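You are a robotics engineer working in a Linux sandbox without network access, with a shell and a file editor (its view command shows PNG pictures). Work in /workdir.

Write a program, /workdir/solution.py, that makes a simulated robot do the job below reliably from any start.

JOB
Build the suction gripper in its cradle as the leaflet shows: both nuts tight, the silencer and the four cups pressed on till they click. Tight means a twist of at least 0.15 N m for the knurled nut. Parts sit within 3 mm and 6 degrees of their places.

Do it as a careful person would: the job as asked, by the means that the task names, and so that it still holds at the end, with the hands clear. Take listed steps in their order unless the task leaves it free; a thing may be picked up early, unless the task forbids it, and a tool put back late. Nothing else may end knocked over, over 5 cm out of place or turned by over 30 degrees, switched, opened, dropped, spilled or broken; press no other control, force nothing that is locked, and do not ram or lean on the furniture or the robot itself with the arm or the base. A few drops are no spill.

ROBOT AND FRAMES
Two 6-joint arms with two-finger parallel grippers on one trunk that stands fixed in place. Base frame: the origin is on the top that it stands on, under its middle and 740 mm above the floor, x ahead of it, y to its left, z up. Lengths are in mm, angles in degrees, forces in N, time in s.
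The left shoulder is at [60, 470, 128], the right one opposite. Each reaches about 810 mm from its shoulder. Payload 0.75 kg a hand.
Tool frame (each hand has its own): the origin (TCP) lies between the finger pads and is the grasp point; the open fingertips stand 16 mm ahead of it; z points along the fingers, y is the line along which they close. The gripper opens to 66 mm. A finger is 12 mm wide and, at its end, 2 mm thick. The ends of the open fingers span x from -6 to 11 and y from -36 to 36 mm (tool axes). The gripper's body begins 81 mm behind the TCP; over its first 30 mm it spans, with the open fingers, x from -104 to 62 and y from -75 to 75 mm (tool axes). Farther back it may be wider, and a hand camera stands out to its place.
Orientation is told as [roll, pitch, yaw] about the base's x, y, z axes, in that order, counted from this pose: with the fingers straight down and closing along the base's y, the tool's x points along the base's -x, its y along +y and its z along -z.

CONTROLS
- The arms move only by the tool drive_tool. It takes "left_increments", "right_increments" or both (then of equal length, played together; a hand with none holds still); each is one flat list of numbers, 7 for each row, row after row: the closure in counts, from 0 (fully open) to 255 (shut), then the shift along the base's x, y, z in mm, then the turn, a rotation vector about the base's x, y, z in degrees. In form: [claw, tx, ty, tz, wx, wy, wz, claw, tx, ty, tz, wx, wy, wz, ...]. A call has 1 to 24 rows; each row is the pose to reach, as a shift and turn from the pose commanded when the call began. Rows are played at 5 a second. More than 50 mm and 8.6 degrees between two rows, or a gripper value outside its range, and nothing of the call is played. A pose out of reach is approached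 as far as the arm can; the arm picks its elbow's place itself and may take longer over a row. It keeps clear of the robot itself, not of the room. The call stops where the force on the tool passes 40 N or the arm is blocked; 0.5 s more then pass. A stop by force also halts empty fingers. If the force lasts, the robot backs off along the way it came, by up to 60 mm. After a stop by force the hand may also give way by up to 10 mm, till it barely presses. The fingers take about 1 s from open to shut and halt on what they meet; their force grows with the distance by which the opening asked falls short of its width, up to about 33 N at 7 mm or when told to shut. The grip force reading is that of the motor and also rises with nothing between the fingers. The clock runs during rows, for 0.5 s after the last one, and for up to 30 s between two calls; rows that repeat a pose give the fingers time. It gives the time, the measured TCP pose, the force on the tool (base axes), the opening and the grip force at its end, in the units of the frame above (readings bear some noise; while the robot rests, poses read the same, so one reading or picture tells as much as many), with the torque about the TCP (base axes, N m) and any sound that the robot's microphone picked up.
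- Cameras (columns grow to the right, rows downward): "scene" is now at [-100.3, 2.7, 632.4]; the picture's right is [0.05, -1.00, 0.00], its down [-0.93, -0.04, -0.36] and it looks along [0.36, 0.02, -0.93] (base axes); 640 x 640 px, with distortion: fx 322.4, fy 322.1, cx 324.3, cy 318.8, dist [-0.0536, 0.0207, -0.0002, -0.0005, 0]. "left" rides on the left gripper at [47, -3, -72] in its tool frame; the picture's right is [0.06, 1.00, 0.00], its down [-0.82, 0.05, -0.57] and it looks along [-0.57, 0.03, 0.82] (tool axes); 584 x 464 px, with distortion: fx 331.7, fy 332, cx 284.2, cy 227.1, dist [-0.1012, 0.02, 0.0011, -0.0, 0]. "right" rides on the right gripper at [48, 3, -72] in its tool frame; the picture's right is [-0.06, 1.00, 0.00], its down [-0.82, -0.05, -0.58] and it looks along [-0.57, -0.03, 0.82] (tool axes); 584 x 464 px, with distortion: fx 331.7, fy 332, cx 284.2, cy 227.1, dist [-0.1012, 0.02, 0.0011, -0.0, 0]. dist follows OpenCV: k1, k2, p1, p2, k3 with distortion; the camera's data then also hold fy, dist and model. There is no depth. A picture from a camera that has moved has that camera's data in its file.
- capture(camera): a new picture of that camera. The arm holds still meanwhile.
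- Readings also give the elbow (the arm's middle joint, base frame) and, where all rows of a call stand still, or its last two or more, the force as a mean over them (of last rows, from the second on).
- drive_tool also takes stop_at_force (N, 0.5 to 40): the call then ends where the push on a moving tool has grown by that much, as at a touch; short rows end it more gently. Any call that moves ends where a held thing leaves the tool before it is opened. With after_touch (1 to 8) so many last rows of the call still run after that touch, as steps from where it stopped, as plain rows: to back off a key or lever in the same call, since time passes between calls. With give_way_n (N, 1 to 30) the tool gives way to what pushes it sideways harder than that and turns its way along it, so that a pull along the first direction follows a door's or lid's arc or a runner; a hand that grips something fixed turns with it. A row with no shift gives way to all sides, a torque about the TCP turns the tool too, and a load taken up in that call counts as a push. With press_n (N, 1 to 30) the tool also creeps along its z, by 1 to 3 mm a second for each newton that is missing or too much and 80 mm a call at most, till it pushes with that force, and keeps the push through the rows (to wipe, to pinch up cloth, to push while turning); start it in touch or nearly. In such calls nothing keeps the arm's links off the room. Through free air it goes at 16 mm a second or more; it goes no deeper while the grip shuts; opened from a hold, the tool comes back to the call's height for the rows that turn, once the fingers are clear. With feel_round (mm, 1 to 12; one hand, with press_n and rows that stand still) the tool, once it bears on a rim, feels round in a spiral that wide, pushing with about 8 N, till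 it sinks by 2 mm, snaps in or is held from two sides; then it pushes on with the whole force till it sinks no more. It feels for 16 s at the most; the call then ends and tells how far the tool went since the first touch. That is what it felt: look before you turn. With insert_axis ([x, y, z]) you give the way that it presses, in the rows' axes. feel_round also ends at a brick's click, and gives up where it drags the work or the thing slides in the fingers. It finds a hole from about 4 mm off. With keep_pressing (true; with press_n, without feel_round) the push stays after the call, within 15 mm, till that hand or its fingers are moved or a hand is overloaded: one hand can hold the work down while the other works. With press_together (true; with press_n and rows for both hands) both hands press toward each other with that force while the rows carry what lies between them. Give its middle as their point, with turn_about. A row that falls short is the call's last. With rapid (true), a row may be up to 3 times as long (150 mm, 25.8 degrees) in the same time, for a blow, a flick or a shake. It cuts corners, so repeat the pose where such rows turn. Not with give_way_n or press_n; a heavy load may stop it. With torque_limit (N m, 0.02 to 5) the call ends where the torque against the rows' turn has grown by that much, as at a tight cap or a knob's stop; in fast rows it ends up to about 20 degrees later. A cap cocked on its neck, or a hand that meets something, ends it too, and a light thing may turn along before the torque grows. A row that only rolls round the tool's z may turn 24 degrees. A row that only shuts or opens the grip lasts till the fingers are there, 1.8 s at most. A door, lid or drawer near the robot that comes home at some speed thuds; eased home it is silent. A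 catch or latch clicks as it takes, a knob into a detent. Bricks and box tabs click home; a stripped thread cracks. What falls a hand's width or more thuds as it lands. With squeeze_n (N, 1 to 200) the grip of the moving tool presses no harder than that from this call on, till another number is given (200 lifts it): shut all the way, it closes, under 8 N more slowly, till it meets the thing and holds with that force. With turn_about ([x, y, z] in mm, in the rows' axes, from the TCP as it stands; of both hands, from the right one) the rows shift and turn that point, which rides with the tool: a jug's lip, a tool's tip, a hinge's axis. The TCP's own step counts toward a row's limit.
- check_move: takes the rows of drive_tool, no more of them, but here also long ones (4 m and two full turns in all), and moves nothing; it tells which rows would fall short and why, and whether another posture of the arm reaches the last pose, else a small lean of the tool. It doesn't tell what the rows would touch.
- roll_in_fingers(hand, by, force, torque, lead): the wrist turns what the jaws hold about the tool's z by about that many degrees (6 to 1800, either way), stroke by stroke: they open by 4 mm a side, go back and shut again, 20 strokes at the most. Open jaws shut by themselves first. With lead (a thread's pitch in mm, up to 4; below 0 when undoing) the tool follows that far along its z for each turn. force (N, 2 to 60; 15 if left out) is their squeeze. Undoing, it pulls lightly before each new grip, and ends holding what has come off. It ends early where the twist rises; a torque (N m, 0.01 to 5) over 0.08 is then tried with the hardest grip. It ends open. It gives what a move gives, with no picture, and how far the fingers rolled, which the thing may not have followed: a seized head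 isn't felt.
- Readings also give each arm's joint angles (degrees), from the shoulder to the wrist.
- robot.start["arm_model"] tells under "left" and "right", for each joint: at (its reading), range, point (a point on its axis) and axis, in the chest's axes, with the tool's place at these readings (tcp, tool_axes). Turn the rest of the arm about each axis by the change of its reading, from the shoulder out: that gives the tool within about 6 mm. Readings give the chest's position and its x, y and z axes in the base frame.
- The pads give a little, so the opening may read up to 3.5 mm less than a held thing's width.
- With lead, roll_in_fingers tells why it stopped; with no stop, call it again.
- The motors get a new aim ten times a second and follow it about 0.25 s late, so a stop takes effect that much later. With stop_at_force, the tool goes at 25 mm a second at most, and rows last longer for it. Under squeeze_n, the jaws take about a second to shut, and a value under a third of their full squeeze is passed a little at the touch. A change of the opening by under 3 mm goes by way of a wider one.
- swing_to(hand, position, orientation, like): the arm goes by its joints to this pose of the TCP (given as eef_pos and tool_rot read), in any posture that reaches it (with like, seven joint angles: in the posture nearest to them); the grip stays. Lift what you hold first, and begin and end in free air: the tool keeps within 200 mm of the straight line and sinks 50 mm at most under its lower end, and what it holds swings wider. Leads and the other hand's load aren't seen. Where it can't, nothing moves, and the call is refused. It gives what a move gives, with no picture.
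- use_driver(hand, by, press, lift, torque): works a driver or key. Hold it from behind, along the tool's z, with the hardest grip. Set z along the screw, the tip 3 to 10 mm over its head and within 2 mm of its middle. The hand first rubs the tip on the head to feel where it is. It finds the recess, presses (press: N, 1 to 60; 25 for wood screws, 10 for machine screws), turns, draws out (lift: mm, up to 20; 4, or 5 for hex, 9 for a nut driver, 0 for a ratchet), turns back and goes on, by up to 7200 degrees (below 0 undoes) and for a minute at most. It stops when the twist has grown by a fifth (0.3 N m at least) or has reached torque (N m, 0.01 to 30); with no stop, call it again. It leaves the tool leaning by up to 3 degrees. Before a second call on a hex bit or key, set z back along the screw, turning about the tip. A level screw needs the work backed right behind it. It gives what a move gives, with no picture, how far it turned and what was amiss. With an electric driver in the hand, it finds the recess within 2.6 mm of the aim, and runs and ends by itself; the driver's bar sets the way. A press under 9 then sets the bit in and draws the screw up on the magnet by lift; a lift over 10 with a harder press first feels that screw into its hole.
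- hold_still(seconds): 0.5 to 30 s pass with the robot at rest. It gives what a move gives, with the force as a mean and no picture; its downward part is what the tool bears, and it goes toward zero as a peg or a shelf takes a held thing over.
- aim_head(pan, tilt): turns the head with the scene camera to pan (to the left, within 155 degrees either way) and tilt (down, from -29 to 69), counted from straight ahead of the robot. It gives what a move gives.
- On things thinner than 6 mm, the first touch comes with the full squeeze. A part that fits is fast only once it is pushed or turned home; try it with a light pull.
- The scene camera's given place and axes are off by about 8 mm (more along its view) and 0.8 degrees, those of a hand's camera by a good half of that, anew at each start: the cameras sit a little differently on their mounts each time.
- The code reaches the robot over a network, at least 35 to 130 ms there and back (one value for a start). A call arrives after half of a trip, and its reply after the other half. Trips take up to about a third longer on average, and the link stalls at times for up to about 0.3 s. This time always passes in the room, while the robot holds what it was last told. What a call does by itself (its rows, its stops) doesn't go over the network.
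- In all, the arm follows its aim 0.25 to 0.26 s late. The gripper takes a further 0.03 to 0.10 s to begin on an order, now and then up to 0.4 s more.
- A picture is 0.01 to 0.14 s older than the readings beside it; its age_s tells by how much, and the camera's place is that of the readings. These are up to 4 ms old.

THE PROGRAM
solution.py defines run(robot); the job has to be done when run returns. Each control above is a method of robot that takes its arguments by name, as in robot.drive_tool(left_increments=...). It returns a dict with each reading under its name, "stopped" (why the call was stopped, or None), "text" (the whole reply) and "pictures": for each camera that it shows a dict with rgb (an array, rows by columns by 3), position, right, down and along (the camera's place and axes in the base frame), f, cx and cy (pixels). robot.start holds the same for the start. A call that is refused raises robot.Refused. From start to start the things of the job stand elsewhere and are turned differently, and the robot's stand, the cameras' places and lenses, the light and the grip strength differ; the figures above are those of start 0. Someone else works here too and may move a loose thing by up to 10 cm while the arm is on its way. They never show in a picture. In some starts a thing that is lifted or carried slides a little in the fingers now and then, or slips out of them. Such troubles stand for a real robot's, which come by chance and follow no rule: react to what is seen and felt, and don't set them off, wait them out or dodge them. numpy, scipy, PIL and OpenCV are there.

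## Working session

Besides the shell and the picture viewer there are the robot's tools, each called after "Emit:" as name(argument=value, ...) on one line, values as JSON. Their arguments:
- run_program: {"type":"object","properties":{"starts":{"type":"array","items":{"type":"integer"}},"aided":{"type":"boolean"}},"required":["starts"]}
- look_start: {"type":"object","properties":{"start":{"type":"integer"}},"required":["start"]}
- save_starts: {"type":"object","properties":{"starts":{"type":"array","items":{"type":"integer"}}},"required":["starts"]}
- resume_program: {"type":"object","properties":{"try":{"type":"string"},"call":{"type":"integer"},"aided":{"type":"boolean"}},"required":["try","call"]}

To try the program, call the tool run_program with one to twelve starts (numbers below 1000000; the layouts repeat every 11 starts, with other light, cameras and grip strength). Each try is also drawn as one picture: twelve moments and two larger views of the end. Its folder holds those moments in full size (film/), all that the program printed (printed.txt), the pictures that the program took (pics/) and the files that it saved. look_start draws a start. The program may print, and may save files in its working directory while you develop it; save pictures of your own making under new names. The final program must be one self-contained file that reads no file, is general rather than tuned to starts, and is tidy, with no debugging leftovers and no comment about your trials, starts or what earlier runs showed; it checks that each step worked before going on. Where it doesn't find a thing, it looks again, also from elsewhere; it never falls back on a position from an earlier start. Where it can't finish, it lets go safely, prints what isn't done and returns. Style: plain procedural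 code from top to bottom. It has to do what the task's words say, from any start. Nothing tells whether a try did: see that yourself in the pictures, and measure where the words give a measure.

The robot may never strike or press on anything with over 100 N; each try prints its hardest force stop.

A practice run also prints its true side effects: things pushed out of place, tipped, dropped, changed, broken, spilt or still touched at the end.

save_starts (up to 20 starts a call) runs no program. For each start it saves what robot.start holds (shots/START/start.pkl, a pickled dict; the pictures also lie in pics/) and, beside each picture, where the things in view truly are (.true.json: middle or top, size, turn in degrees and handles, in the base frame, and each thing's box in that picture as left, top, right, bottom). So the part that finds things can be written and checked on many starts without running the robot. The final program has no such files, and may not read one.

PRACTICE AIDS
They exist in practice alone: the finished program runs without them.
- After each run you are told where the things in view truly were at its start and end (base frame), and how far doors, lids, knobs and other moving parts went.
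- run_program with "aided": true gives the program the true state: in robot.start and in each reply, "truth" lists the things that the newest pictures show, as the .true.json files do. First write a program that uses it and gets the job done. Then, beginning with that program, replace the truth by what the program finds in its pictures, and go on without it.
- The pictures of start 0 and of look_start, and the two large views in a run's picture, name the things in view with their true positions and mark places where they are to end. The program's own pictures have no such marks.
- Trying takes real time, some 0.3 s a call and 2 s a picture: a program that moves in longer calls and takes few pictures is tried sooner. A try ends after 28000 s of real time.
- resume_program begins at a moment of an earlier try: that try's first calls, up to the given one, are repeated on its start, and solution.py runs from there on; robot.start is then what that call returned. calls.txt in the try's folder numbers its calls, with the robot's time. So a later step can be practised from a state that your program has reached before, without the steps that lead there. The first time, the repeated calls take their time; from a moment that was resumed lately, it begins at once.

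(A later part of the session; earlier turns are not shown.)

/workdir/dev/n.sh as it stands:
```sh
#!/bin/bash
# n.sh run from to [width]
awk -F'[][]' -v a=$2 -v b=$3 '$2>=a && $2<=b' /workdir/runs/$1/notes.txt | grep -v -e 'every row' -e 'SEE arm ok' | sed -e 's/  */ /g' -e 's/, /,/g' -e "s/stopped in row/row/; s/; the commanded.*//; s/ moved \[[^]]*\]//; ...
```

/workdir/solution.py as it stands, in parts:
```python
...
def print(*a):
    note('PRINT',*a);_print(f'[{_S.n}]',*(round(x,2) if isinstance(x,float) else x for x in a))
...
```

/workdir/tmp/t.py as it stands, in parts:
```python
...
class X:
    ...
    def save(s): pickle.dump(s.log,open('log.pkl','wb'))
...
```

Emit:
run_program(starts=[2,13], aided=true)

```text
start 2: the program ran to its end; ended at 657 s after 344 calls; force stops 0; side effects: none; picture: runs/031_start2/film.png
truly, at the start (base frame, mm): gripper body middle [235.0, -185.0, 27.0], turned 74.0 degrees; retaining plate middle [-1.0, -172.0, 19.0], turned 73.0 degrees; cup stem middle [207.0, 196.0, 30.0], turned 82.0 degrees; cup stem middle [214.0, 241.0, 30.0], turned 82.0 degrees; cup stem middle [220.0, 285.0, 30.0], turned 82.0 degrees; cup stem middle [226.0, 330.0, 30.0], turned 82.0 degrees; suction cup middle [110.0, 205.0, 20.0], turned 85.0 degrees; suction cup middle [114.0, 252.0, 20.0], turned 85.0 degrees; suction cup middle [118.0, 300.0, 20.0], turned 85.0 degrees; suction cup middle [123.0, 348.0, 20.0], turned 85.0 degrees; knurled nut middle [28.0, 131.0, 10.0], turned 102.0 degrees; knurled nut middle [-67.0, 175.0, 10.0], turned 52.0 degrees; exhaust silencer middle [8.0, 240.0, 15.0], turned 77.0 degrees; stem holder middle [217.0, 263.0, 8.0], turned 82.0 degrees; cup holder middle [116.0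, 276.0, 7.0], turned 85.0 degrees
truly, at the end (base frame, mm): gripper body middle [115.0, 0.0, 39.0], turned 90.0 degrees; retaining plate middle [-1.0, -172.0, 19.0], turned 73.0 degrees; cup stem middle [97.0, -68.0, 66.0], turned 128.0 degrees; cup stem middle [132.0, -68.0, 66.0], turned 8.0 degrees; cup stem middle [132.0, 68.0, 66.0], turned 49.0 degrees; cup stem middle [97.0, 68.0, 66.0], turned 36.0 degrees; suction cup middle [110.0, 205.0, 20.0], turned 85.0 degrees; suction cup middle [114.0, 252.0, 20.0], turned 85.0 degrees; suction cup middle [118.0, 300.0, 20.0], turned 85.0 degrees; suction cup middle [123.0, 348.0, 20.0], turned 85.0 degrees; knurled nut middle [28.0, 131.0, 10.0], turned 102.0 degrees; knurled nut middle [-67.0, 175.0, 10.0], turned 52.0 degrees; exhaust silencer middle [8.0, 240.0, 15.0], turned 77.0 degrees; stem holder middle [214.0, 266.0, 8.0], turned 82.0 degrees; cup holder middle [116.0, 276.0, 7.0], turned 85.0 degrees
[340] stems True
calls 344 robot s 657.4 real s 771

start 13: the program ran to its end; ended at 663 s after 333 calls; force stops 0; side effects: none; picture: runs/031_start13/film.png
truly, at the start (base frame, mm): gripper body middle [235.0, -185.0, 27.0], turned 74.0 degrees; retaining plate middle [-1.0, -172.0, 19.0], turned 73.0 degrees; cup stem middle [207.0, 196.0, 30.0], turned 82.0 degrees; cup stem middle [214.0, 241.0, 30.0], turned 82.0 degrees; cup stem middle [220.0, 285.0, 30.0], turned 82.0 degrees; cup stem middle [226.0, 330.0, 30.0], turned 82.0 degrees; suction cup middle [110.0, 205.0, 20.0], turned 85.0 degrees; suction cup middle [114.0, 252.0, 20.0], turned 85.0 degrees; suction cup middle [118.0, 300.0, 20.0], turned 85.0 degrees; suction cup middle [123.0, 348.0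, 20.0], turned 85.0 degrees; knurled nut middle [28.0, 131.0, 10.0], turned 102.0 degrees; knurled nut middle [-67.0, 175.0, 10.0], turned 52.0 degrees; exhaust silencer middle [8.0, 240.0, 15.0], turned 77.0 degrees; stem holder middle [217.0, 263.0, 8.0], turned 82.0 degrees; cup holder middle [116.0, 276.0, 7.0], turned 85.0 degrees
truly, at the end (base frame, mm): gripper body middle [115.0, 0.0, 39.0], turned 90.0 degrees; retaining plate middle [-1.0, -172.0, 19.0], turned 73.0 degrees; cup stem middle [132.0, -68.0, 66.0], turned 38.0 degrees; cup stem middle [98.0, -68.0, 66.0], turned 51.0 degrees; cup stem middle [132.0, 68.0, 66.0], turned 49.0 degrees; cup stem middle [97.0, 68.0, 66.0], turned 36.0 degrees; suction cup middle [110.0, 205.0, 20.0], turned 85.0 degrees; suction cup middle [114.0, 252.0, 20.0], turned 85.0 degrees; suction cup middle [118.0, 300.0, 20.0], turned 85.0 degrees; suction cup middle [123.0, 348.0, 20.0], turned 85.0 degrees; knurled nut middle [28.0, 131.0, 10.0], turned 102.0 degrees; knurled nut middle [-67.0, 175.0, 10.0], turned 52.0 degrees; exhaust silencer middle [8.0, 240.0, 15.0], turned 77.0 degrees; stem holder middle [215.0, 265.0, 8.0], turned 82.0 degrees; cup holder middle [116.0, 276.0, 7.0], turned 85.0 degrees
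[111] Setback: stopped in row 6 (left hand): the held thing left the tool; the commanded pose is now the measured one
[329] stems True
calls 333 robot s 662.5 real s 766
```

```bash
cd /workdir && dev/n.sh 031_start13 109 111 120 | head -4; cat src/*.py > solution.py && cp solution.py dev/final_v3.py && python3 - <<'E'
import ast,re,builtins,solution
s=open('solution.py').read(); t=ast.parse(s); names=[]
for n in t.body:
    if isinstance(n,(ast.FunctionDef,ast.ClassDef)): names.append(n.name)
    elif isinstance(n,ast.Assign): names+=[y.id for x in n.targets for y in ast.walk(x) if isinstance(y,ast.Name)]
print('unused',[n for n in set(names) if len(re.findall(r'\b'+n+r'\b',s))<2], len(s.splitlines()))
E
grep -c -i -E "truth|open\(|note|debug|start [0-9]|trial|imwrite|pickle" solution.py; md5sum solution.py
```

```text
[109] SEE stem ok 0.86 at [256.46 178.88 57.87] yaw -135.0 tilt 94.6 slot [ 0.35 0.01 -0.08 -0.26 -0.19 0. ] ERR [14.03 
[111] stand_up/turn_over/lay_down/travel/glide/drive l [265.7,196.8,111.7] [-1.7,-51.0,-132.4] F [-1.9,0.4,0.5] T 0.12 w
[111] PRINT Setback: row 6 (left hand): the held thing left the tool
unused [] 1616
0
091a58054b57a28bab55313cc6668f0c  solution.py
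```

Emit:
run_program(starts=[72,73,74,75,76,77,78,79,80,81,82,83], aided=false)

```text
start 72: the program ran to its end; ended at 1161 s after 693 calls; force stops 0; side effects: none; picture: runs/032_start72/film.png
truly, at the start (base frame, mm): gripper body middle [175.0, -203.0, 27.0], turned 97.0 degrees; retaining plate middle [22.0, -158.0, 19.0], turned 95.0 degrees; cup stem middle [257.0, 114.0, 30.0], turned 110.0 degrees; cup stem middle [241.0, 156.0, 30.0], turned 110.0 degrees; cup stem middle [226.0, 198.0, 30.0], turned 110.0 degrees; cup stem middle [210.0, 241.0, 30.0], turned 110.0 degrees; suction cup middle [121.0, 185.0, 20.0], turned 94.0 degrees; suction cup middle [117.0, 233.0, 20.0], turned 94.0 degrees; suction cup middle [114.0, 281.0, 20.0], turned 94.0 degrees; suction cup middle [110.0, 329.0, 20.0], turned 94.0 degrees; knurled nut middle [103.0, 136.0, 10.0], turned 81.0 degrees; knurled nut middle [-4.0, 201.0, 10.0], turned 87.0 degrees; exhaust silencer middle [60.0, 195.0, 15.0], turned 84.0 degrees; cup holder middle [116.0, 257.0, 7.0], turned 94.0 degrees; stem holder middle [234.0, 177.0, 8.0], turned 110.0 degrees
truly, at the end (base frame, mm): gripper body middle [115.0, 0.0, 39.0], turned 90.0 degrees; retaining plate middle [115.0, 1.0, 55.0], turned 89.0 degrees; cup stem middle [132.0, -68.0, 66.0], turned 102.0 degrees; cup stem middle [97.0, -68.0, 66.0], turned 101.0 degrees; suction cup middle [132.0, -68.0, 94.0], turned 105.0 degrees; suction cup middle [97.0, -68.0, 94.0], turned -50.0 degrees; suction cup middle [133.0, 68.0, 94.0], turned 13.0 degrees; suction cup middle [98.0, 69.0, 94.0], turned 142.0 degrees; knurled nut middle [115.0, -30.0, 68.0], turned -164.0 degrees; knurled nut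 middle [115.0, 30.0, 68.0], turned 87.0 degrees; exhaust silencer middle [115.0, 0.0, 74.0], turned 89.0 degrees; cup holder middle [115.0, 259.0, 7.0], turned 95.0 degrees; stem holder middle [232.0, 181.0, 8.0], turned 110.0 degrees
The gripper is built.

start 73: the program ran to its end; ended at 1298 s after 714 calls; force stops 0; side effects: none; picture: runs/032_start73/film.png
truly, at the start (base frame, mm): gripper body middle [19.0, 223.0, 27.0], turned -67.0 degrees; retaining plate middle [145.0, 290.0, 19.0], turned -76.0 degrees; cup stem middle [1.0, -149.0, 30.0], turned -72.0 degrees; cup stem middle [15.0, -192.0, 30.0], turned -72.0 degrees; cup stem middle [29.0, -235.0, 30.0], turned -72.0 degrees; cup stem middle [43.0, -277.0, 30.0], turned -72.0 degrees; suction cup middle [132.0, -136.0, 20.0], turned -95.0 degrees; suction cup middle [128.0, -184.0, 20.0], turned -95.0 degrees; suction cup middle [124.0, -232.0, 20.0], turned -95.0 degrees; suction cup middle [119.0, -280.0, 20.0], turned -95.0 degrees; knurled nut middle [208.0, -145.0, 10.0], turned -62.0 degrees; knurled nut middle [205.0, -193.0, 10.0], turned -83.0 degrees; exhaust silencer middle [227.0, -292.0, 15.0], turned -69.0 degrees; black antistatic tote middle [500.0, 480.0, 28.0], turned -92.0 degrees; cup holder middle [126.0, -208.0, 7.0], turned -95.0 degrees; price list book middle [500.0, -370.0, 8.0], turned -96.0 degrees
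truly, at the end (base frame, mm): gripper body middle [134.0, 50.0, 39.0], turned -90.0 degrees; retaining plate middle [134.0, 49.0, 55.0], turned -90.0 degrees; cup stem middle [152.0, 117.0, 66.0], turned -14.0 degrees; cup stem middle [117.0, 117.0, 66.0], turned -28.0 degrees; cup stem middle [152.0, -18.0, 66.0], turned -92.0 degrees; cup stem middle [117.0, -18.0, 66.0], turned -84.0 degrees; suction cup middle [152.0, 117.0, 94.0], turned -61.0 degrees; suction cup middle [117.0, 117.0, 94.0], turned -58.0 degrees; suction cup middle [152.0, -18.0, 94.0], turned -17.0 degrees; suction cup middle [117.0, -18.0, 94.0], turned -71.0 degrees; knurled nut middle [134.0, 80.0, 68.0], turned -54.0 degrees; knurled nut middle [135.0, 20.0, 68.0], turned -78.0 degrees; exhaust silencer middle [134.0, 50.0, 74.0], turned -33.0 degrees; black antistatic tote middle [500.0, 480.0, 28.0], turned -92.0 degrees; price list book middle [500.0, -370.0, 8.0], turned -96.0 degrees; plate rest middle [145.0, 290.0, 8.0], turned 14.0 degrees
Setback: the nut is not where it was seen
The gripper is built.

start 74: the program ran to its end; ended at 1233 s after 707 calls; force stops 0; side effects: none; picture: runs/032_start74/film.png
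truly, at the start (base frame, mm): gripper body middle [45.0, 241.0, 27.0], turned -93.0 degrees; retaining plate middle [188.0, 322.0, 19.0], turned -95.0 degrees; cup stem middle [43.0, -165.0, 30.0], turned -110.0 degrees; cup stem middle [27.0, -208.0, 30.0], turned -110.0 degrees; cup stem middle [12.0, -250.0, 30.0], turned -110.0 degrees; cup stem middle [-3.0, -292.0, 30.0], turned -110.0 degrees; suction cup middle [108.0, -134.0, 20.0], turned -85.0 degrees; suction cup middle [112.0, -182.0, 20.0], turned -85.0 degrees; suction cup middle [116.0, -230.0, 20.0], turned -85.0 degrees; suction cup middle [120.0, -278.0, 20.0], turned -85.0 degrees; knurled nut middle [230.0, -53.0, 10.0], turned -115.0 degrees; knurled nut middle [176.0, -191.0, 10.0], turned -99.0 degrees; exhaust silencer middle [293.0, -175.0, 15.0], turned -126.0 degrees; leaflet middle [451.0, 93.0, 133.0], turned -105.0 degrees; cup holder middle [114.0, -206.0, 7.0], turned -85.0 degrees; price list book middle [500.0, -370.0, 8.0], turned -96.0 degrees
truly, at the end (base frame, mm): gripper body middle [135.0, 50.0, 39.0], turned -90.0 degrees; retaining plate middle [135.0, 49.0, 55.0], turned -90.0 degrees; cup stem middle [152.0, 117.0, 66.0], turned -92.0 degrees; cup stem middle [117.0, 117.0, 66.0], turned 178.0 degrees; cup stem middle [152.0, -18.0, 66.0], turned -132.0 degrees; cup stem middle [117.0, -19.0, 66.0], turned -133.0 degrees; suction cup middle [152.0, 117.0, 94.0], turned -58.0 degrees; suction cup middle [117.0, 117.0, 94.0], turned -65.0 degrees; suction cup middle [152.0, -18.0, 94.0], turned -23.0 degrees; suction cup middle [117.0, -19.0, 94.0], turned -76.0 degrees; knurled nut middle [135.0, 80.0, 68.0], turned 167.0 degrees; knurled nut middle [135.0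, 20.0, 68.0], turned -106.0 degrees; exhaust silencer middle [135.0, 50.0, 74.0], turned -76.0 degrees; black antistatic tote middle [500.0, 480.0, 28.0], turned -92.0 degrees; plate rest middle [188.0, 322.0, 8.0], turned -5.0 degrees; price list book middle [500.0, -370.0, 8.0], turned -96.0 degrees
Setback: the nut is not where it was seen
The gripper is built.

start 75: the program ran to its end; ended at 1109 s after 696 calls; force stops 0; side effects: none; picture: runs/032_start75/film.png
truly, at the start (base frame, mm): gripper body middle [209.0, -189.0, 27.0], turned 92.0 degrees; retaining plate middle [91.0, -249.0, 19.0], turned 113.0 degrees; cup stem middle [256.0, 186.0, 30.0], turned 92.0 degrees; cup stem middle [254.0, 231.0, 30.0], turned 92.0 degrees; cup stem middle [253.0, 276.0, 30.0], turned 92.0 degrees; cup stem middle [252.0, 321.0, 30.0], turned 92.0 degrees; suction cup middle [114.0, 200.0, 20.0], turned 80.0 degrees; suction cup middle [122.0, 247.0, 20.0], turned 80.0 degrees; suction cup middle [131.0, 294.0, 20.0], turned 80.0 degrees; suction cup middle [139.0, 342.0, 20.0], turned 80.0 degrees; knurled nut middle [63.0, 140.0, 10.0], turned 124.0 degrees; knurled nut middle [-7.0, 112.0, 10.0], turned 76.0 degrees; exhaust silencer middle [26.0, 247.0, 15.0], turned 59.0 degrees; stem holder middle [254.0, 254.0, 8.0], turned 92.0 degrees; cup holder middle [127.0, 271.0, 7.0], turned 80.0 degrees; plate rest middle [91.0, -249.0, 8.0], turned -157.0 degrees
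truly, at the end (base frame, mm): gripper body middle [115.0, 0.0, 39.0], turned 90.0 degrees; retaining plate middle [115.0, 0.0, 55.0], turned 90.0 degrees; cup stem middle [132.0, -68.0, 66.0], turned 18.0 degrees; cup stem middle [97.0, -68.0, 66.0], turned 11.0 degrees; cup stem middle [133.0, 68.0, 66.0], turned 56.0 degrees; cup stem middle [98.0, 68.0, 66.0], turned 43.0 degrees; suction cup middle [132.0, -68.0, 94.0], turned 61.0 degrees; suction cup middle [97.0, -68.0, 94.0], turned 69.0 degrees; suction cup middle [133.0, 68.0, 94.0], turned 67.0 degrees; suction cup middle [98.0, 68.0, 94.0], turned 126.0 degrees; knurled nut middle [115.0, 30.0, 68.0], turned 124.0 degrees; knurled nut middle [115.0, -30.0, 68.0], turned 27.0 degrees; exhaust silencer middle [115.0, 0.0, 74.0], turned 74.0 degrees; stem holder middle [253.0, 255.0, 8.0], turned 91.0 degrees; cup holder middle [126.0, 274.0, 7.0], turned 79.0 degrees; plate rest middle [91.0, -249.0, 8.0], turned -157.0 degrees
The gripper is built.

start 76: the program ran to its end; ended at 1222 s after 716 calls; force stops 0; side effects: none; picture: runs/032_start76/film.png
truly, at the start (base frame, mm): gripper body middle [56.0, 256.0, 27.0], turned -64.0 degrees; retaining plate middle [171.0, 297.0, 19.0], turned -86.0 degrees; cup stem middle [51.0, -101.0, 30.0], turned -95.0 degrees; cup stem middle [47.0, -145.0, 30.0], turned -95.0 degrees; cup stem middle [44.0, -190.0, 30.0], turned -95.0 degrees; cup stem middle [40.0, -235.0, 30.0], turned -95.0 degrees; suction cup middle [116.0, -162.0, 20.0], turned -82.0 degrees; suction cup middle [122.0, -210.0, 20.0], turned -82.0 degrees; suction cup middle [129.0, -257.0, 20.0], turned -82.0 degrees; suction cup middle [135.0, -305.0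, 20.0], turned -82.0 degrees; knurled nut middle [151.0, -104.0, 10.0], turned -91.0 degrees; knurled nut middle [225.0, -213.0, 10.0], turned -87.0 degrees; exhaust silencer middle [241.0, -275.0, 15.0], turned -63.0 degrees; black antistatic tote middle [500.0, 480.0, 28.0], turned -92.0 degrees; price list book middle [500.0, -370.0, 8.0], turned -96.0 degrees; cup holder middle [125.0, -234.0, 7.0], turned -82.0 degrees
truly, at the end (base frame, mm): gripper body middle [135.0, 50.0, 39.0], turned -90.0 degrees; retaining plate middle [135.0, 50.0, 55.0], turned -90.0 degrees; cup stem middle [152.0, 118.0, 66.0], turned -105.0 degrees; cup stem middle [117.0, 118.0, 66.0], turned -105.0 degrees; cup stem middle [152.0, -18.0, 66.0], turned -109.0 degrees; cup stem middle [117.0, -18.0, 66.0], turned -108.0 degrees; suction cup middle [152.0, 118.0, 94.0], turned -139.0 degrees; suction cup middle [117.0, 118.0, 94.0], turned -59.0 degrees; suction cup middle [152.0, -18.0, 94.0], turned -16.0 degrees; suction cup middle [117.0, -18.0, 94.0], turned -65.0 degrees; knurled nut middle [135.0, 80.0, 68.0], turned -93.0 degrees; knurled nut middle [135.0, 20.0, 68.0], turned -126.0 degrees; exhaust silencer middle [135.0, 50.0, 74.0], turned -13.0 degrees; black antistatic tote middle [500.0, 480.0, 28.0], turned -92.0 degrees; price list book middle [500.0, -370.0, 8.0], turned -96.0 degrees; plate rest middle [171.0, 297.0, 8.0], turned 4.0 degrees
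The gripper is built.

start 77: the program ran to its end; ended at 1159 s after 700 calls; force stops 0; side effects: none; picture: runs/032_start77/film.png
truly, at the start (base frame, mm): gripper body middle [256.0, -176.0, 27.0], turned 102.0 degrees; retaining plate middle [143.0, -211.0, 19.0], turned 94.0 degrees; cup stem middle [266.0, 143.0, 30.0], turned 116.0 degrees; cup stem middle [246.0, 184.0, 30.0], turned 116.0 degrees; cup stem middle [227.0, 224.0, 30.0], turned 116.0 degrees; cup stem middle [208.0, 265.0, 30.0], turned 116.0 degrees; suction cup middle [143.0, 191.0, 20.0], turned 93.0 degrees; suction cup middle [141.0, 239.0, 20.0], turned 93.0 degrees; suction cup middle [138.0, 287.0, 20.0], turned 93.0 degrees; suction cup middle [135.0, 334.0, 20.0], turned 93.0 degrees; knurled nut middle [-15.0, 96.0, 10.0], turned 123.0 degrees; knurled nut middle [22.0, 206.0, 10.0], turned 111.0 degrees; exhaust silencer middle [7.0, 263.0, 15.0], turned 98.0 degrees; stem holder middle [237.0, 204.0, 8.0], turned 116.0 degrees; cup holder middle [139.0, 263.0, 7.0], turned 93.0 degrees; plate rest middle [143.0, -211.0, 8.0], turned -176.0 degrees
truly, at the end (base frame, mm): gripper body middle [115.0, 0.0, 39.0], turned 90.0 degrees; retaining plate middle [114.0, 1.0, 55.0], turned 90.0 degrees; cup stem middle [132.0, -68.0, 66.0], turned 79.0 degrees; cup stem middle [97.0, -68.0, 66.0], turned 83.0 degrees; suction cup middle [132.0, -68.0, 94.0], turned 54.0 degrees; suction cup middle [97.0, -68.0, 94.0], turned 62.0 degrees; suction cup middle [133.0, 68.0, 94.0], turned 4.0 degrees; suction cup middle [97.0, 68.0, 94.0], turned 145.0 degrees; knurled nut middle [115.0, -30.0, 68.0], turned 74.0 degrees; knurled nut middle [115.0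, 30.0, 68.0], turned 104.0 degrees; exhaust silencer middle [115.0, 0.0, 74.0], turned 120.0 degrees; stem holder middle [236.0, 205.0, 8.0], turned 116.0 degrees; cup holder middle [140.0, 264.0, 7.0], turned 93.0 degrees; plate rest middle [143.0, -211.0, 8.0], turned -176.0 degrees
The gripper is built.

start 78: the program ran to its end; ended at 1161 s after 702 calls; force stops 0; side effects: none; picture: runs/032_start78/film.png
truly, at the start (base frame, mm): gripper body middle [56.0, 191.0, 27.0], turned -111.0 degrees; retaining plate middle [201.0, 228.0, 19.0], turned -82.0 degrees; cup stem middle [-17.0, -136.0, 30.0], turned -73.0 degrees; cup stem middle [-4.0, -179.0, 30.0], turned -73.0 degrees; cup stem middle [9.0, -222.0, 30.0], turned -73.0 degrees; cup stem middle [23.0, -265.0, 30.0], turned -73.0 degrees; suction cup middle [141.0, -156.0, 20.0], turned -94.0 degrees; suction cup middle [137.0, -204.0, 20.0], turned -94.0 degrees; suction cup middle [134.0, -252.0, 20.0], turned -94.0 degrees; suction cup middle [131.0, -300.0, 20.0], turned -94.0 degrees; knurled nut middle [170.0, -96.0, 10.0], turned -93.0 degrees; knurled nut middle [236.0, -92.0, 10.0], turned -75.0 degrees; exhaust silencer middle [74.0, -205.0, 15.0], turned -87.0 degrees; black antistatic tote middle [500.0, 480.0, 28.0], turned -92.0 degrees; price list book middle [500.0, -370.0, 8.0], turned -96.0 degrees; cup holder middle [136.0, -228.0, 7.0], turned -94.0 degrees
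truly, at the end (base frame, mm): gripper body middle [135.0, 50.0, 39.0], turned -90.0 degrees; retaining plate middle [134.0, 49.0, 55.0], turned -90.0 degrees; cup stem middle [152.0, 118.0, 66.0], turned -97.0 degrees; cup stem middle [117.0, 118.0, 66.0], turned -96.0 degrees; cup stem middle [152.0, -19.0, 66.0], turned -92.0 degrees; cup stem middle [117.0, -18.0, 66.0], turned -92.0 degrees; suction cup middle [152.0, 118.0, 94.0], turned -59.0 degrees; suction cup middle [117.0, 118.0, 94.0], turned -40.0 degrees; suction cup middle [152.0, -19.0, 94.0], turned -161.0 degrees; suction cup middle [117.0, -18.0, 94.0], turned -79.0 degrees; knurled nut middle [135.0, 20.0, 68.0], turned 123.0 degrees; knurled nut middle [135.0, 80.0, 68.0], turned -88.0 degrees; exhaust silencer middle [135.0, 50.0, 74.0], turned -91.0 degrees; black antistatic tote middle [500.0, 480.0, 28.0], turned -92.0 degrees; price list book middle [500.0, -370.0, 8.0], turned -96.0 degrees; plate rest middle [201.0, 227.0, 8.0], turned 8.0 degrees
The gripper is built.

start 79: the program ran to its end; ended at 1200 s after 740 calls; force stops 0; side effects: none; picture: runs/032_start79/film.png
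truly, at the start (base frame, mm): gripper body middle [235.0, -185.0, 27.0], turned 74.0 degrees; retaining plate middle [-1.0, -172.0, 19.0], turned 73.0 degrees; cup stem middle [207.0, 196.0, 30.0], turned 82.0 degrees; cup stem middle [214.0, 241.0, 30.0], turned 82.0 degrees; cup stem middle [220.0, 285.0, 30.0], turned 82.0 degrees; cup stem middle [226.0, 330.0, 30.0], turned 82.0 degrees; suction cup middle [110.0, 205.0, 20.0], turned 85.0 degrees; suction cup middle [114.0, 252.0, 20.0], turned 85.0 degrees; suction cup middle [118.0, 300.0, 20.0], turned 85.0 degrees; suction cup middle [123.0, 348.0, 20.0], turned 85.0 degrees; knurled nut middle [28.0, 131.0, 10.0], turned 102.0 degrees; knurled nut middle [-67.0, 175.0, 10.0], turned 52.0 degrees; exhaust silencer middle [8.0, 240.0, 15.0], turned 77.0 degrees; stem holder middle [217.0, 263.0, 8.0], turned 82.0 degrees; cup holder middle [116.0, 276.0, 7.0], turned 85.0 degrees
truly, at the end (base frame, mm): gripper body middle [115.0, 0.0, 39.0], turned 90.0 degrees; retaining plate middle [115.0, 0.0, 55.0], turned 90.0 degrees; cup stem middle [132.0, -68.0, 66.0], turned 30.0 degrees; cup stem middle [97.0, -68.0, 66.0], turned 20.0 degrees; cup stem middle [133.0, 68.0, 66.0], turned 56.0 degrees; cup stem middle [98.0, 68.0, 66.0], turned 35.0 degrees; suction cup middle [132.0, -68.0, 94.0], turned 51.0 degrees; suction cup middle [97.0, -68.0, 94.0], turned -46.0 degrees; suction cup middle [133.0, 68.0, 94.0], turned 70.0 degrees; suction cup middle [98.0, 68.0, 94.0], turned 135.0 degrees; knurled nut middle [115.0, -30.0, 68.0], turned 78.0 degrees; knurled nut middle [115.0, 30.0, 68.0], turned -24.0 degrees; exhaust silencer middle [115.0, 0.0, 74.0], turned 96.0 degrees; stem holder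 middle [215.0, 267.0, 8.0], turned 83.0 degrees; cup holder middle [115.0, 281.0, 7.0], turned 85.0 degrees
The gripper is built.

start 80: the program ran to its end; ended at 1143 s after 671 calls; force stops 0; side effects: none; picture: runs/032_start80/film.png
truly, at the start (base frame, mm): gripper body middle [71.0, 280.0, 27.0], turned -85.0 degrees; retaining plate middle [152.0, 256.0, 19.0], turned -96.0 degrees; cup stem middle [41.0, -160.0, 30.0], turned -117.0 degrees; cup stem middle [20.0, -200.0, 30.0], turned -117.0 degrees; cup stem middle [0.0, -240.0, 30.0], turned -117.0 degrees; cup stem middle [-21.0, -280.0, 30.0], turned -117.0 degrees; suction cup middle [119.0, -150.0, 20.0], turned -90.0 degrees; suction cup middle [119.0, -198.0, 20.0], turned -90.0 degrees; suction cup middle [120.0, -246.0, 20.0], turned -90.0 degrees; suction cup middle [120.0, -294.0, 20.0], turned -90.0 degrees; knurled nut middle [184.0, -126.0, 10.0], turned -94.0 degrees; knurled nut middle [101.0, -98.0, 10.0], turned -82.0 degrees; exhaust silencer middle [231.0, -284.0, 15.0], turned -113.0 degrees; black antistatic tote middle [500.0, 480.0, 28.0], turned -92.0 degrees; price list book middle [500.0, -370.0, 8.0], turned -96.0 degrees; black antistatic tote middle [500.0, -740.0, 28.0], turned -86.0 degrees
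truly, at the end (base frame, mm): gripper body middle [135.0, 50.0, 39.0], turned -90.0 degrees; retaining plate middle [135.0, 49.0, 55.0], turned -90.0 degrees; cup stem middle [152.0, 118.0, 66.0], turned -170.0 degrees; cup stem middle [117.0, 117.0, 66.0], turned -171.0 degrees; cup stem middle [152.0, -19.0, 66.0], turned -146.0 degrees; cup stem middle [117.0, -18.0, 66.0], turned -147.0 degrees; suction cup middle [152.0, 118.0, 94.0], turned -57.0 degrees; suction cup middle [117.0, 117.0, 94.0], turned -39.0 degrees; suction cup middle [152.0, -19.0, 94.0], turned -11.0 degrees; suction cup middle [117.0, -18.0, 94.0], turned -79.0 degrees; knurled nut middle [135.0, 20.0, 68.0], turned -102.0 degrees; knurled nut middle [135.0, 80.0, 68.0], turned -147.0 degrees; exhaust silencer middle [135.0, 50.0, 74.0], turned -75.0 degrees; black antistatic tote middle [500.0, 480.0, 28.0], turned -92.0 degrees; price list book middle [500.0, -370.0, 8.0], turned -96.0 degrees; plate rest middle [152.0, 256.0, 8.0], turned -6.0 degrees
The gripper is built.

start 81: the program ran to its end; ended at 1101 s after 683 calls; force stops 0; side effects: none; picture: runs/032_start81/film.png
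truly, at the start (base frame, mm): gripper body middle [12.0, 159.0, 27.0], turned -64.0 degrees; retaining plate middle [189.0, 214.0, 19.0], turned -94.0 degrees; cup stem middle [31.0, -178.0, 30.0], turned -84.0 degrees; cup stem middle [36.0, -222.0, 30.0], turned -84.0 degrees; cup stem middle [41.0, -267.0, 30.0], turned -84.0 degrees; cup stem middle [45.0, -312.0, 30.0], turned -84.0 degrees; suction cup middle [127.0, -219.0, 20.0], turned -91.0 degrees; suction cup middle [127.0, -267.0, 20.0], turned -91.0 degrees; suction cup middle [126.0, -315.0, 20.0], turned -91.0 degrees; suction cup middle [125.0, -363.0, 20.0], turned -91.0 degrees; knurled nut middle [207.0, -212.0, 10.0], turned -88.0 degrees; knurled nut middle [310.0, -284.0, 10.0], turned -61.0 degrees; exhaust silencer middle [240.0, -340.0, 15.0], turned -63.0 degrees; price list book middle [500.0, -470.0, 8.0], turned -96.0 degrees; black antistatic tote middle [500.0, 380.0, 28.0], turned -92.0 degrees; cup holder middle [126.0, -291.0, 7.0], turned -91.0 degrees
truly, at the end (base frame, mm): gripper body middle [135.0, -50.0, 39.0], turned -90.0 degrees; retaining plate middle [135.0, -50.0, 55.0], turned -90.0 degrees; cup stem middle [153.0, 18.0, 66.0], turned -101.0 degrees; cup stem middle [118.0, 18.0, 66.0], turned -102.0 degrees; cup stem middle [152.0, -118.0, 66.0], turned -102.0 degrees; cup stem middle [117.0, -118.0, 66.0], turned -100.0 degrees; suction cup middle [153.0, 18.0, 94.0], turned -87.0 degrees; suction cup middle [118.0, 18.0, 94.0], turned 41.0 degrees; suction cup middle [152.0, -118.0, 94.0], turned -83.0 degrees; suction cup middle [117.0, -118.0, 94.0], turned -8.0 degrees; knurled nut middle [135.0, -80.0, 68.0], turned -123.0 degrees; knurled nut middle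 [135.0, -20.0, 68.0], turned -21.0 degrees; exhaust silencer middle [135.0, -50.0, 74.0], turned -19.0 degrees; price list book middle [500.0, -470.0, 8.0], turned -96.0 degrees; black antistatic tote middle [500.0, 380.0, 28.0], turned -92.0 degrees; cup holder middle [127.0, -290.0, 7.0], turned -91.0 degrees
The gripper is built.

start 82: the program ran to its end; ended at 1211 s after 722 calls; force stops 0; side effects: none; picture: runs/032_start82/film.png
truly, at the start (base frame, mm): gripper body middle [203.0, -218.0, 27.0], turned 86.0 degrees; retaining plate middle [28.0, -165.0, 19.0], turned 94.0 degrees; cup stem middle [245.0, 33.0, 30.0], turned 96.0 degrees; cup stem middle [240.0, 77.0, 30.0], turned 96.0 degrees; cup stem middle [236.0, 122.0, 30.0], turned 96.0 degrees; cup stem middle [231.0, 167.0, 30.0], turned 96.0 degrees; suction cup middle [110.0, 100.0, 20.0], turned 89.0 degrees; suction cup middle [111.0, 148.0, 20.0], turned 89.0 degrees; suction cup middle [112.0, 196.0, 20.0], turned 89.0 degrees; suction cup middle [113.0, 244.0, 20.0], turned 89.0 degrees; knurled nut middle [-41.0, 130.0, 10.0], turned 119.0 degrees; knurled nut middle [11.0, 219.0, 10.0], turned 120.0 degrees; exhaust silencer middle [171.0, 127.0, 15.0], turned 122.0 degrees; stem holder middle [238.0, 100.0, 8.0], turned 96.0 degrees; cup holder middle [112.0, 172.0, 7.0], turned 89.0 degrees; plate rest middle [28.0, -165.0, 8.0], turned -176.0 degrees
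truly, at the end (base frame, mm): gripper body middle [115.0, -50.0, 39.0], turned 90.0 degrees; retaining plate middle [115.0, -49.0, 55.0], turned 90.0 degrees; cup stem middle [132.0, -117.0, 66.0], turned 80.0 degrees; cup stem middle [97.0, -117.0, 66.0], turned 78.0 degrees; suction cup middle [132.0, -117.0, 94.0], turned 57.0 degrees; suction cup middle [97.0, -117.0, 94.0], turned 53.0 degrees; suction cup middle [133.0, 19.0, 94.0], turned 12.0 degrees; suction cup middle [98.0, 19.0, 94.0], turned 66.0 degrees; knurled nut middle [115.0, -80.0, 68.0], turned 45.0 degrees; knurled nut middle [115.0, -20.0, 68.0], turned 117.0 degrees; exhaust silencer middle [115.0, -50.0, 74.0], turned 110.0 degrees; cup holder middle [111.0, 175.0, 7.0], turned 89.0 degrees; stem holder middle [236.0, 105.0, 8.0], turned 96.0 degrees
The gripper is built.

start 83: the program ran to its end; ended at 1193 s after 713 calls; force stops 0; side effects: none; picture: runs/032_start83/film.png
truly, at the start (base frame, mm): gripper body middle [175.0, -203.0, 27.0], turned 97.0 degrees; retaining plate middle [22.0, -158.0, 19.0], turned 95.0 degrees; cup stem middle [257.0, 114.0, 30.0], turned 110.0 degrees; cup stem middle [241.0, 156.0, 30.0], turned 110.0 degrees; cup stem middle [226.0, 198.0, 30.0], turned 110.0 degrees; cup stem middle [210.0, 241.0, 30.0], turned 110.0 degrees; suction cup middle [121.0, 185.0, 20.0], turned 94.0 degrees; suction cup middle [117.0, 233.0, 20.0], turned 94.0 degrees; suction cup middle [114.0, 281.0, 20.0], turned 94.0 degrees; suction cup middle [110.0, 329.0, 20.0], turned 94.0 degrees; knurled nut middle [103.0, 136.0, 10.0], turned 81.0 degrees; knurled nut middle [-4.0, 201.0, 10.0], turned 87.0 degrees; exhaust silencer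 middle [60.0, 195.0, 15.0], turned 84.0 degrees; cup holder middle [116.0, 257.0, 7.0], turned 94.0 degrees; stem holder middle [234.0, 177.0, 8.0], turned 110.0 degrees
truly, at the end (base frame, mm): gripper body middle [115.0, 0.0, 39.0], turned 90.0 degrees; retaining plate middle [115.0, 1.0, 55.0], turned 90.0 degrees; cup stem middle [132.0, -68.0, 66.0], turned 12.0 degrees; cup stem middle [97.0, -68.0, 66.0], turned 81.0 degrees; suction cup middle [132.0, -68.0, 94.0], turned 105.0 degrees; suction cup middle [97.0, -68.0, 94.0], turned -50.0 degrees; suction cup middle [133.0, 68.0, 94.0], turned 14.0 degrees; suction cup middle [98.0, 68.0, 94.0], turned 140.0 degrees; knurled nut middle [115.0, -30.0, 68.0], turned -137.0 degrees; knurled nut middle [115.0, 30.0, 68.0], turned 92.0 degrees; exhaust silencer middle [115.0, 0.0, 74.0], turned 89.0 degrees; cup holder middle [114.0, 261.0, 7.0], turned 94.0 degrees; stem holder middle [231.0, 182.0, 8.0], turned 110.0 degrees
The gripper is built.
```

```bash
cd /workdir && md5sum solution.py runs/032_start72/solution.py && python3 - <<'E'
import glob
from PIL import Image, ImageDraw
o=Image.new('RGB',(1440,800)); d=ImageDraw.Draw(o)
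fs=[(str(s),sorted(glob.glob(f'runs/032_start{s}/film/*.png'))[-1]) for s in range(72,84)]
for s in (73,74): fs+=[(f'{s} survey',f) for f in sorted(glob.glob(f'runs/032_start{s}/pics/*scene*.png'))[-2:]]
for i,(n,f) in enumerate(fs):
    im=Image.open(f).convert('RGB').resize((640,640)).crop((230,220,500,370)).resize((360,200),Image.LANCZOS)
    o.paste(im,(360*(i%4),200*(i//4))); d.text((360*(i%4)+4,200*(i//4)+186),n,fill='yellow')
o.save('tmp/end032.png')
E
```

```text
091a58054b57a28bab55313cc6668f0c  solution.py
091a58054b57a28bab55313cc6668f0c  runs/032_start72/solution.py
```

View /workdir/tmp/end032.png

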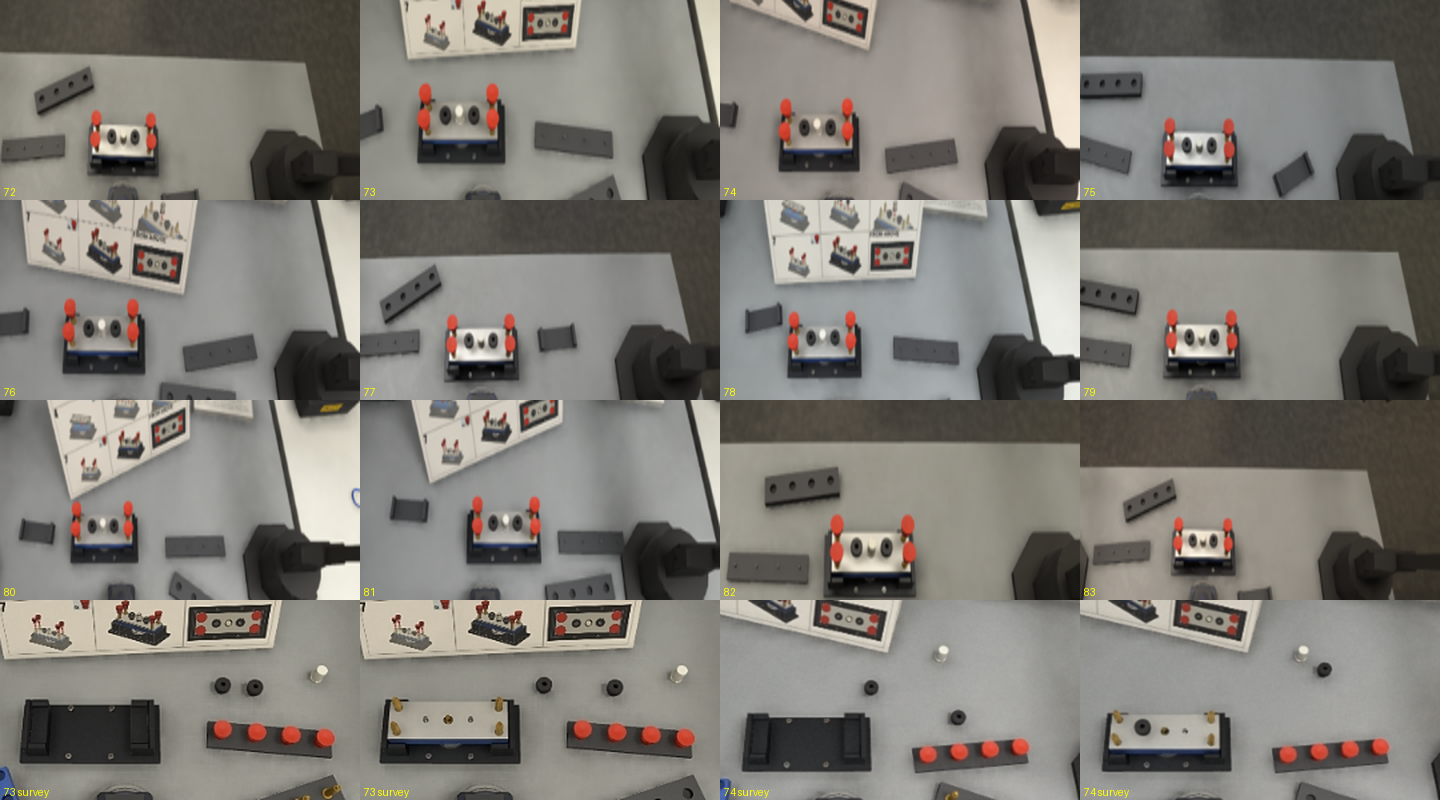

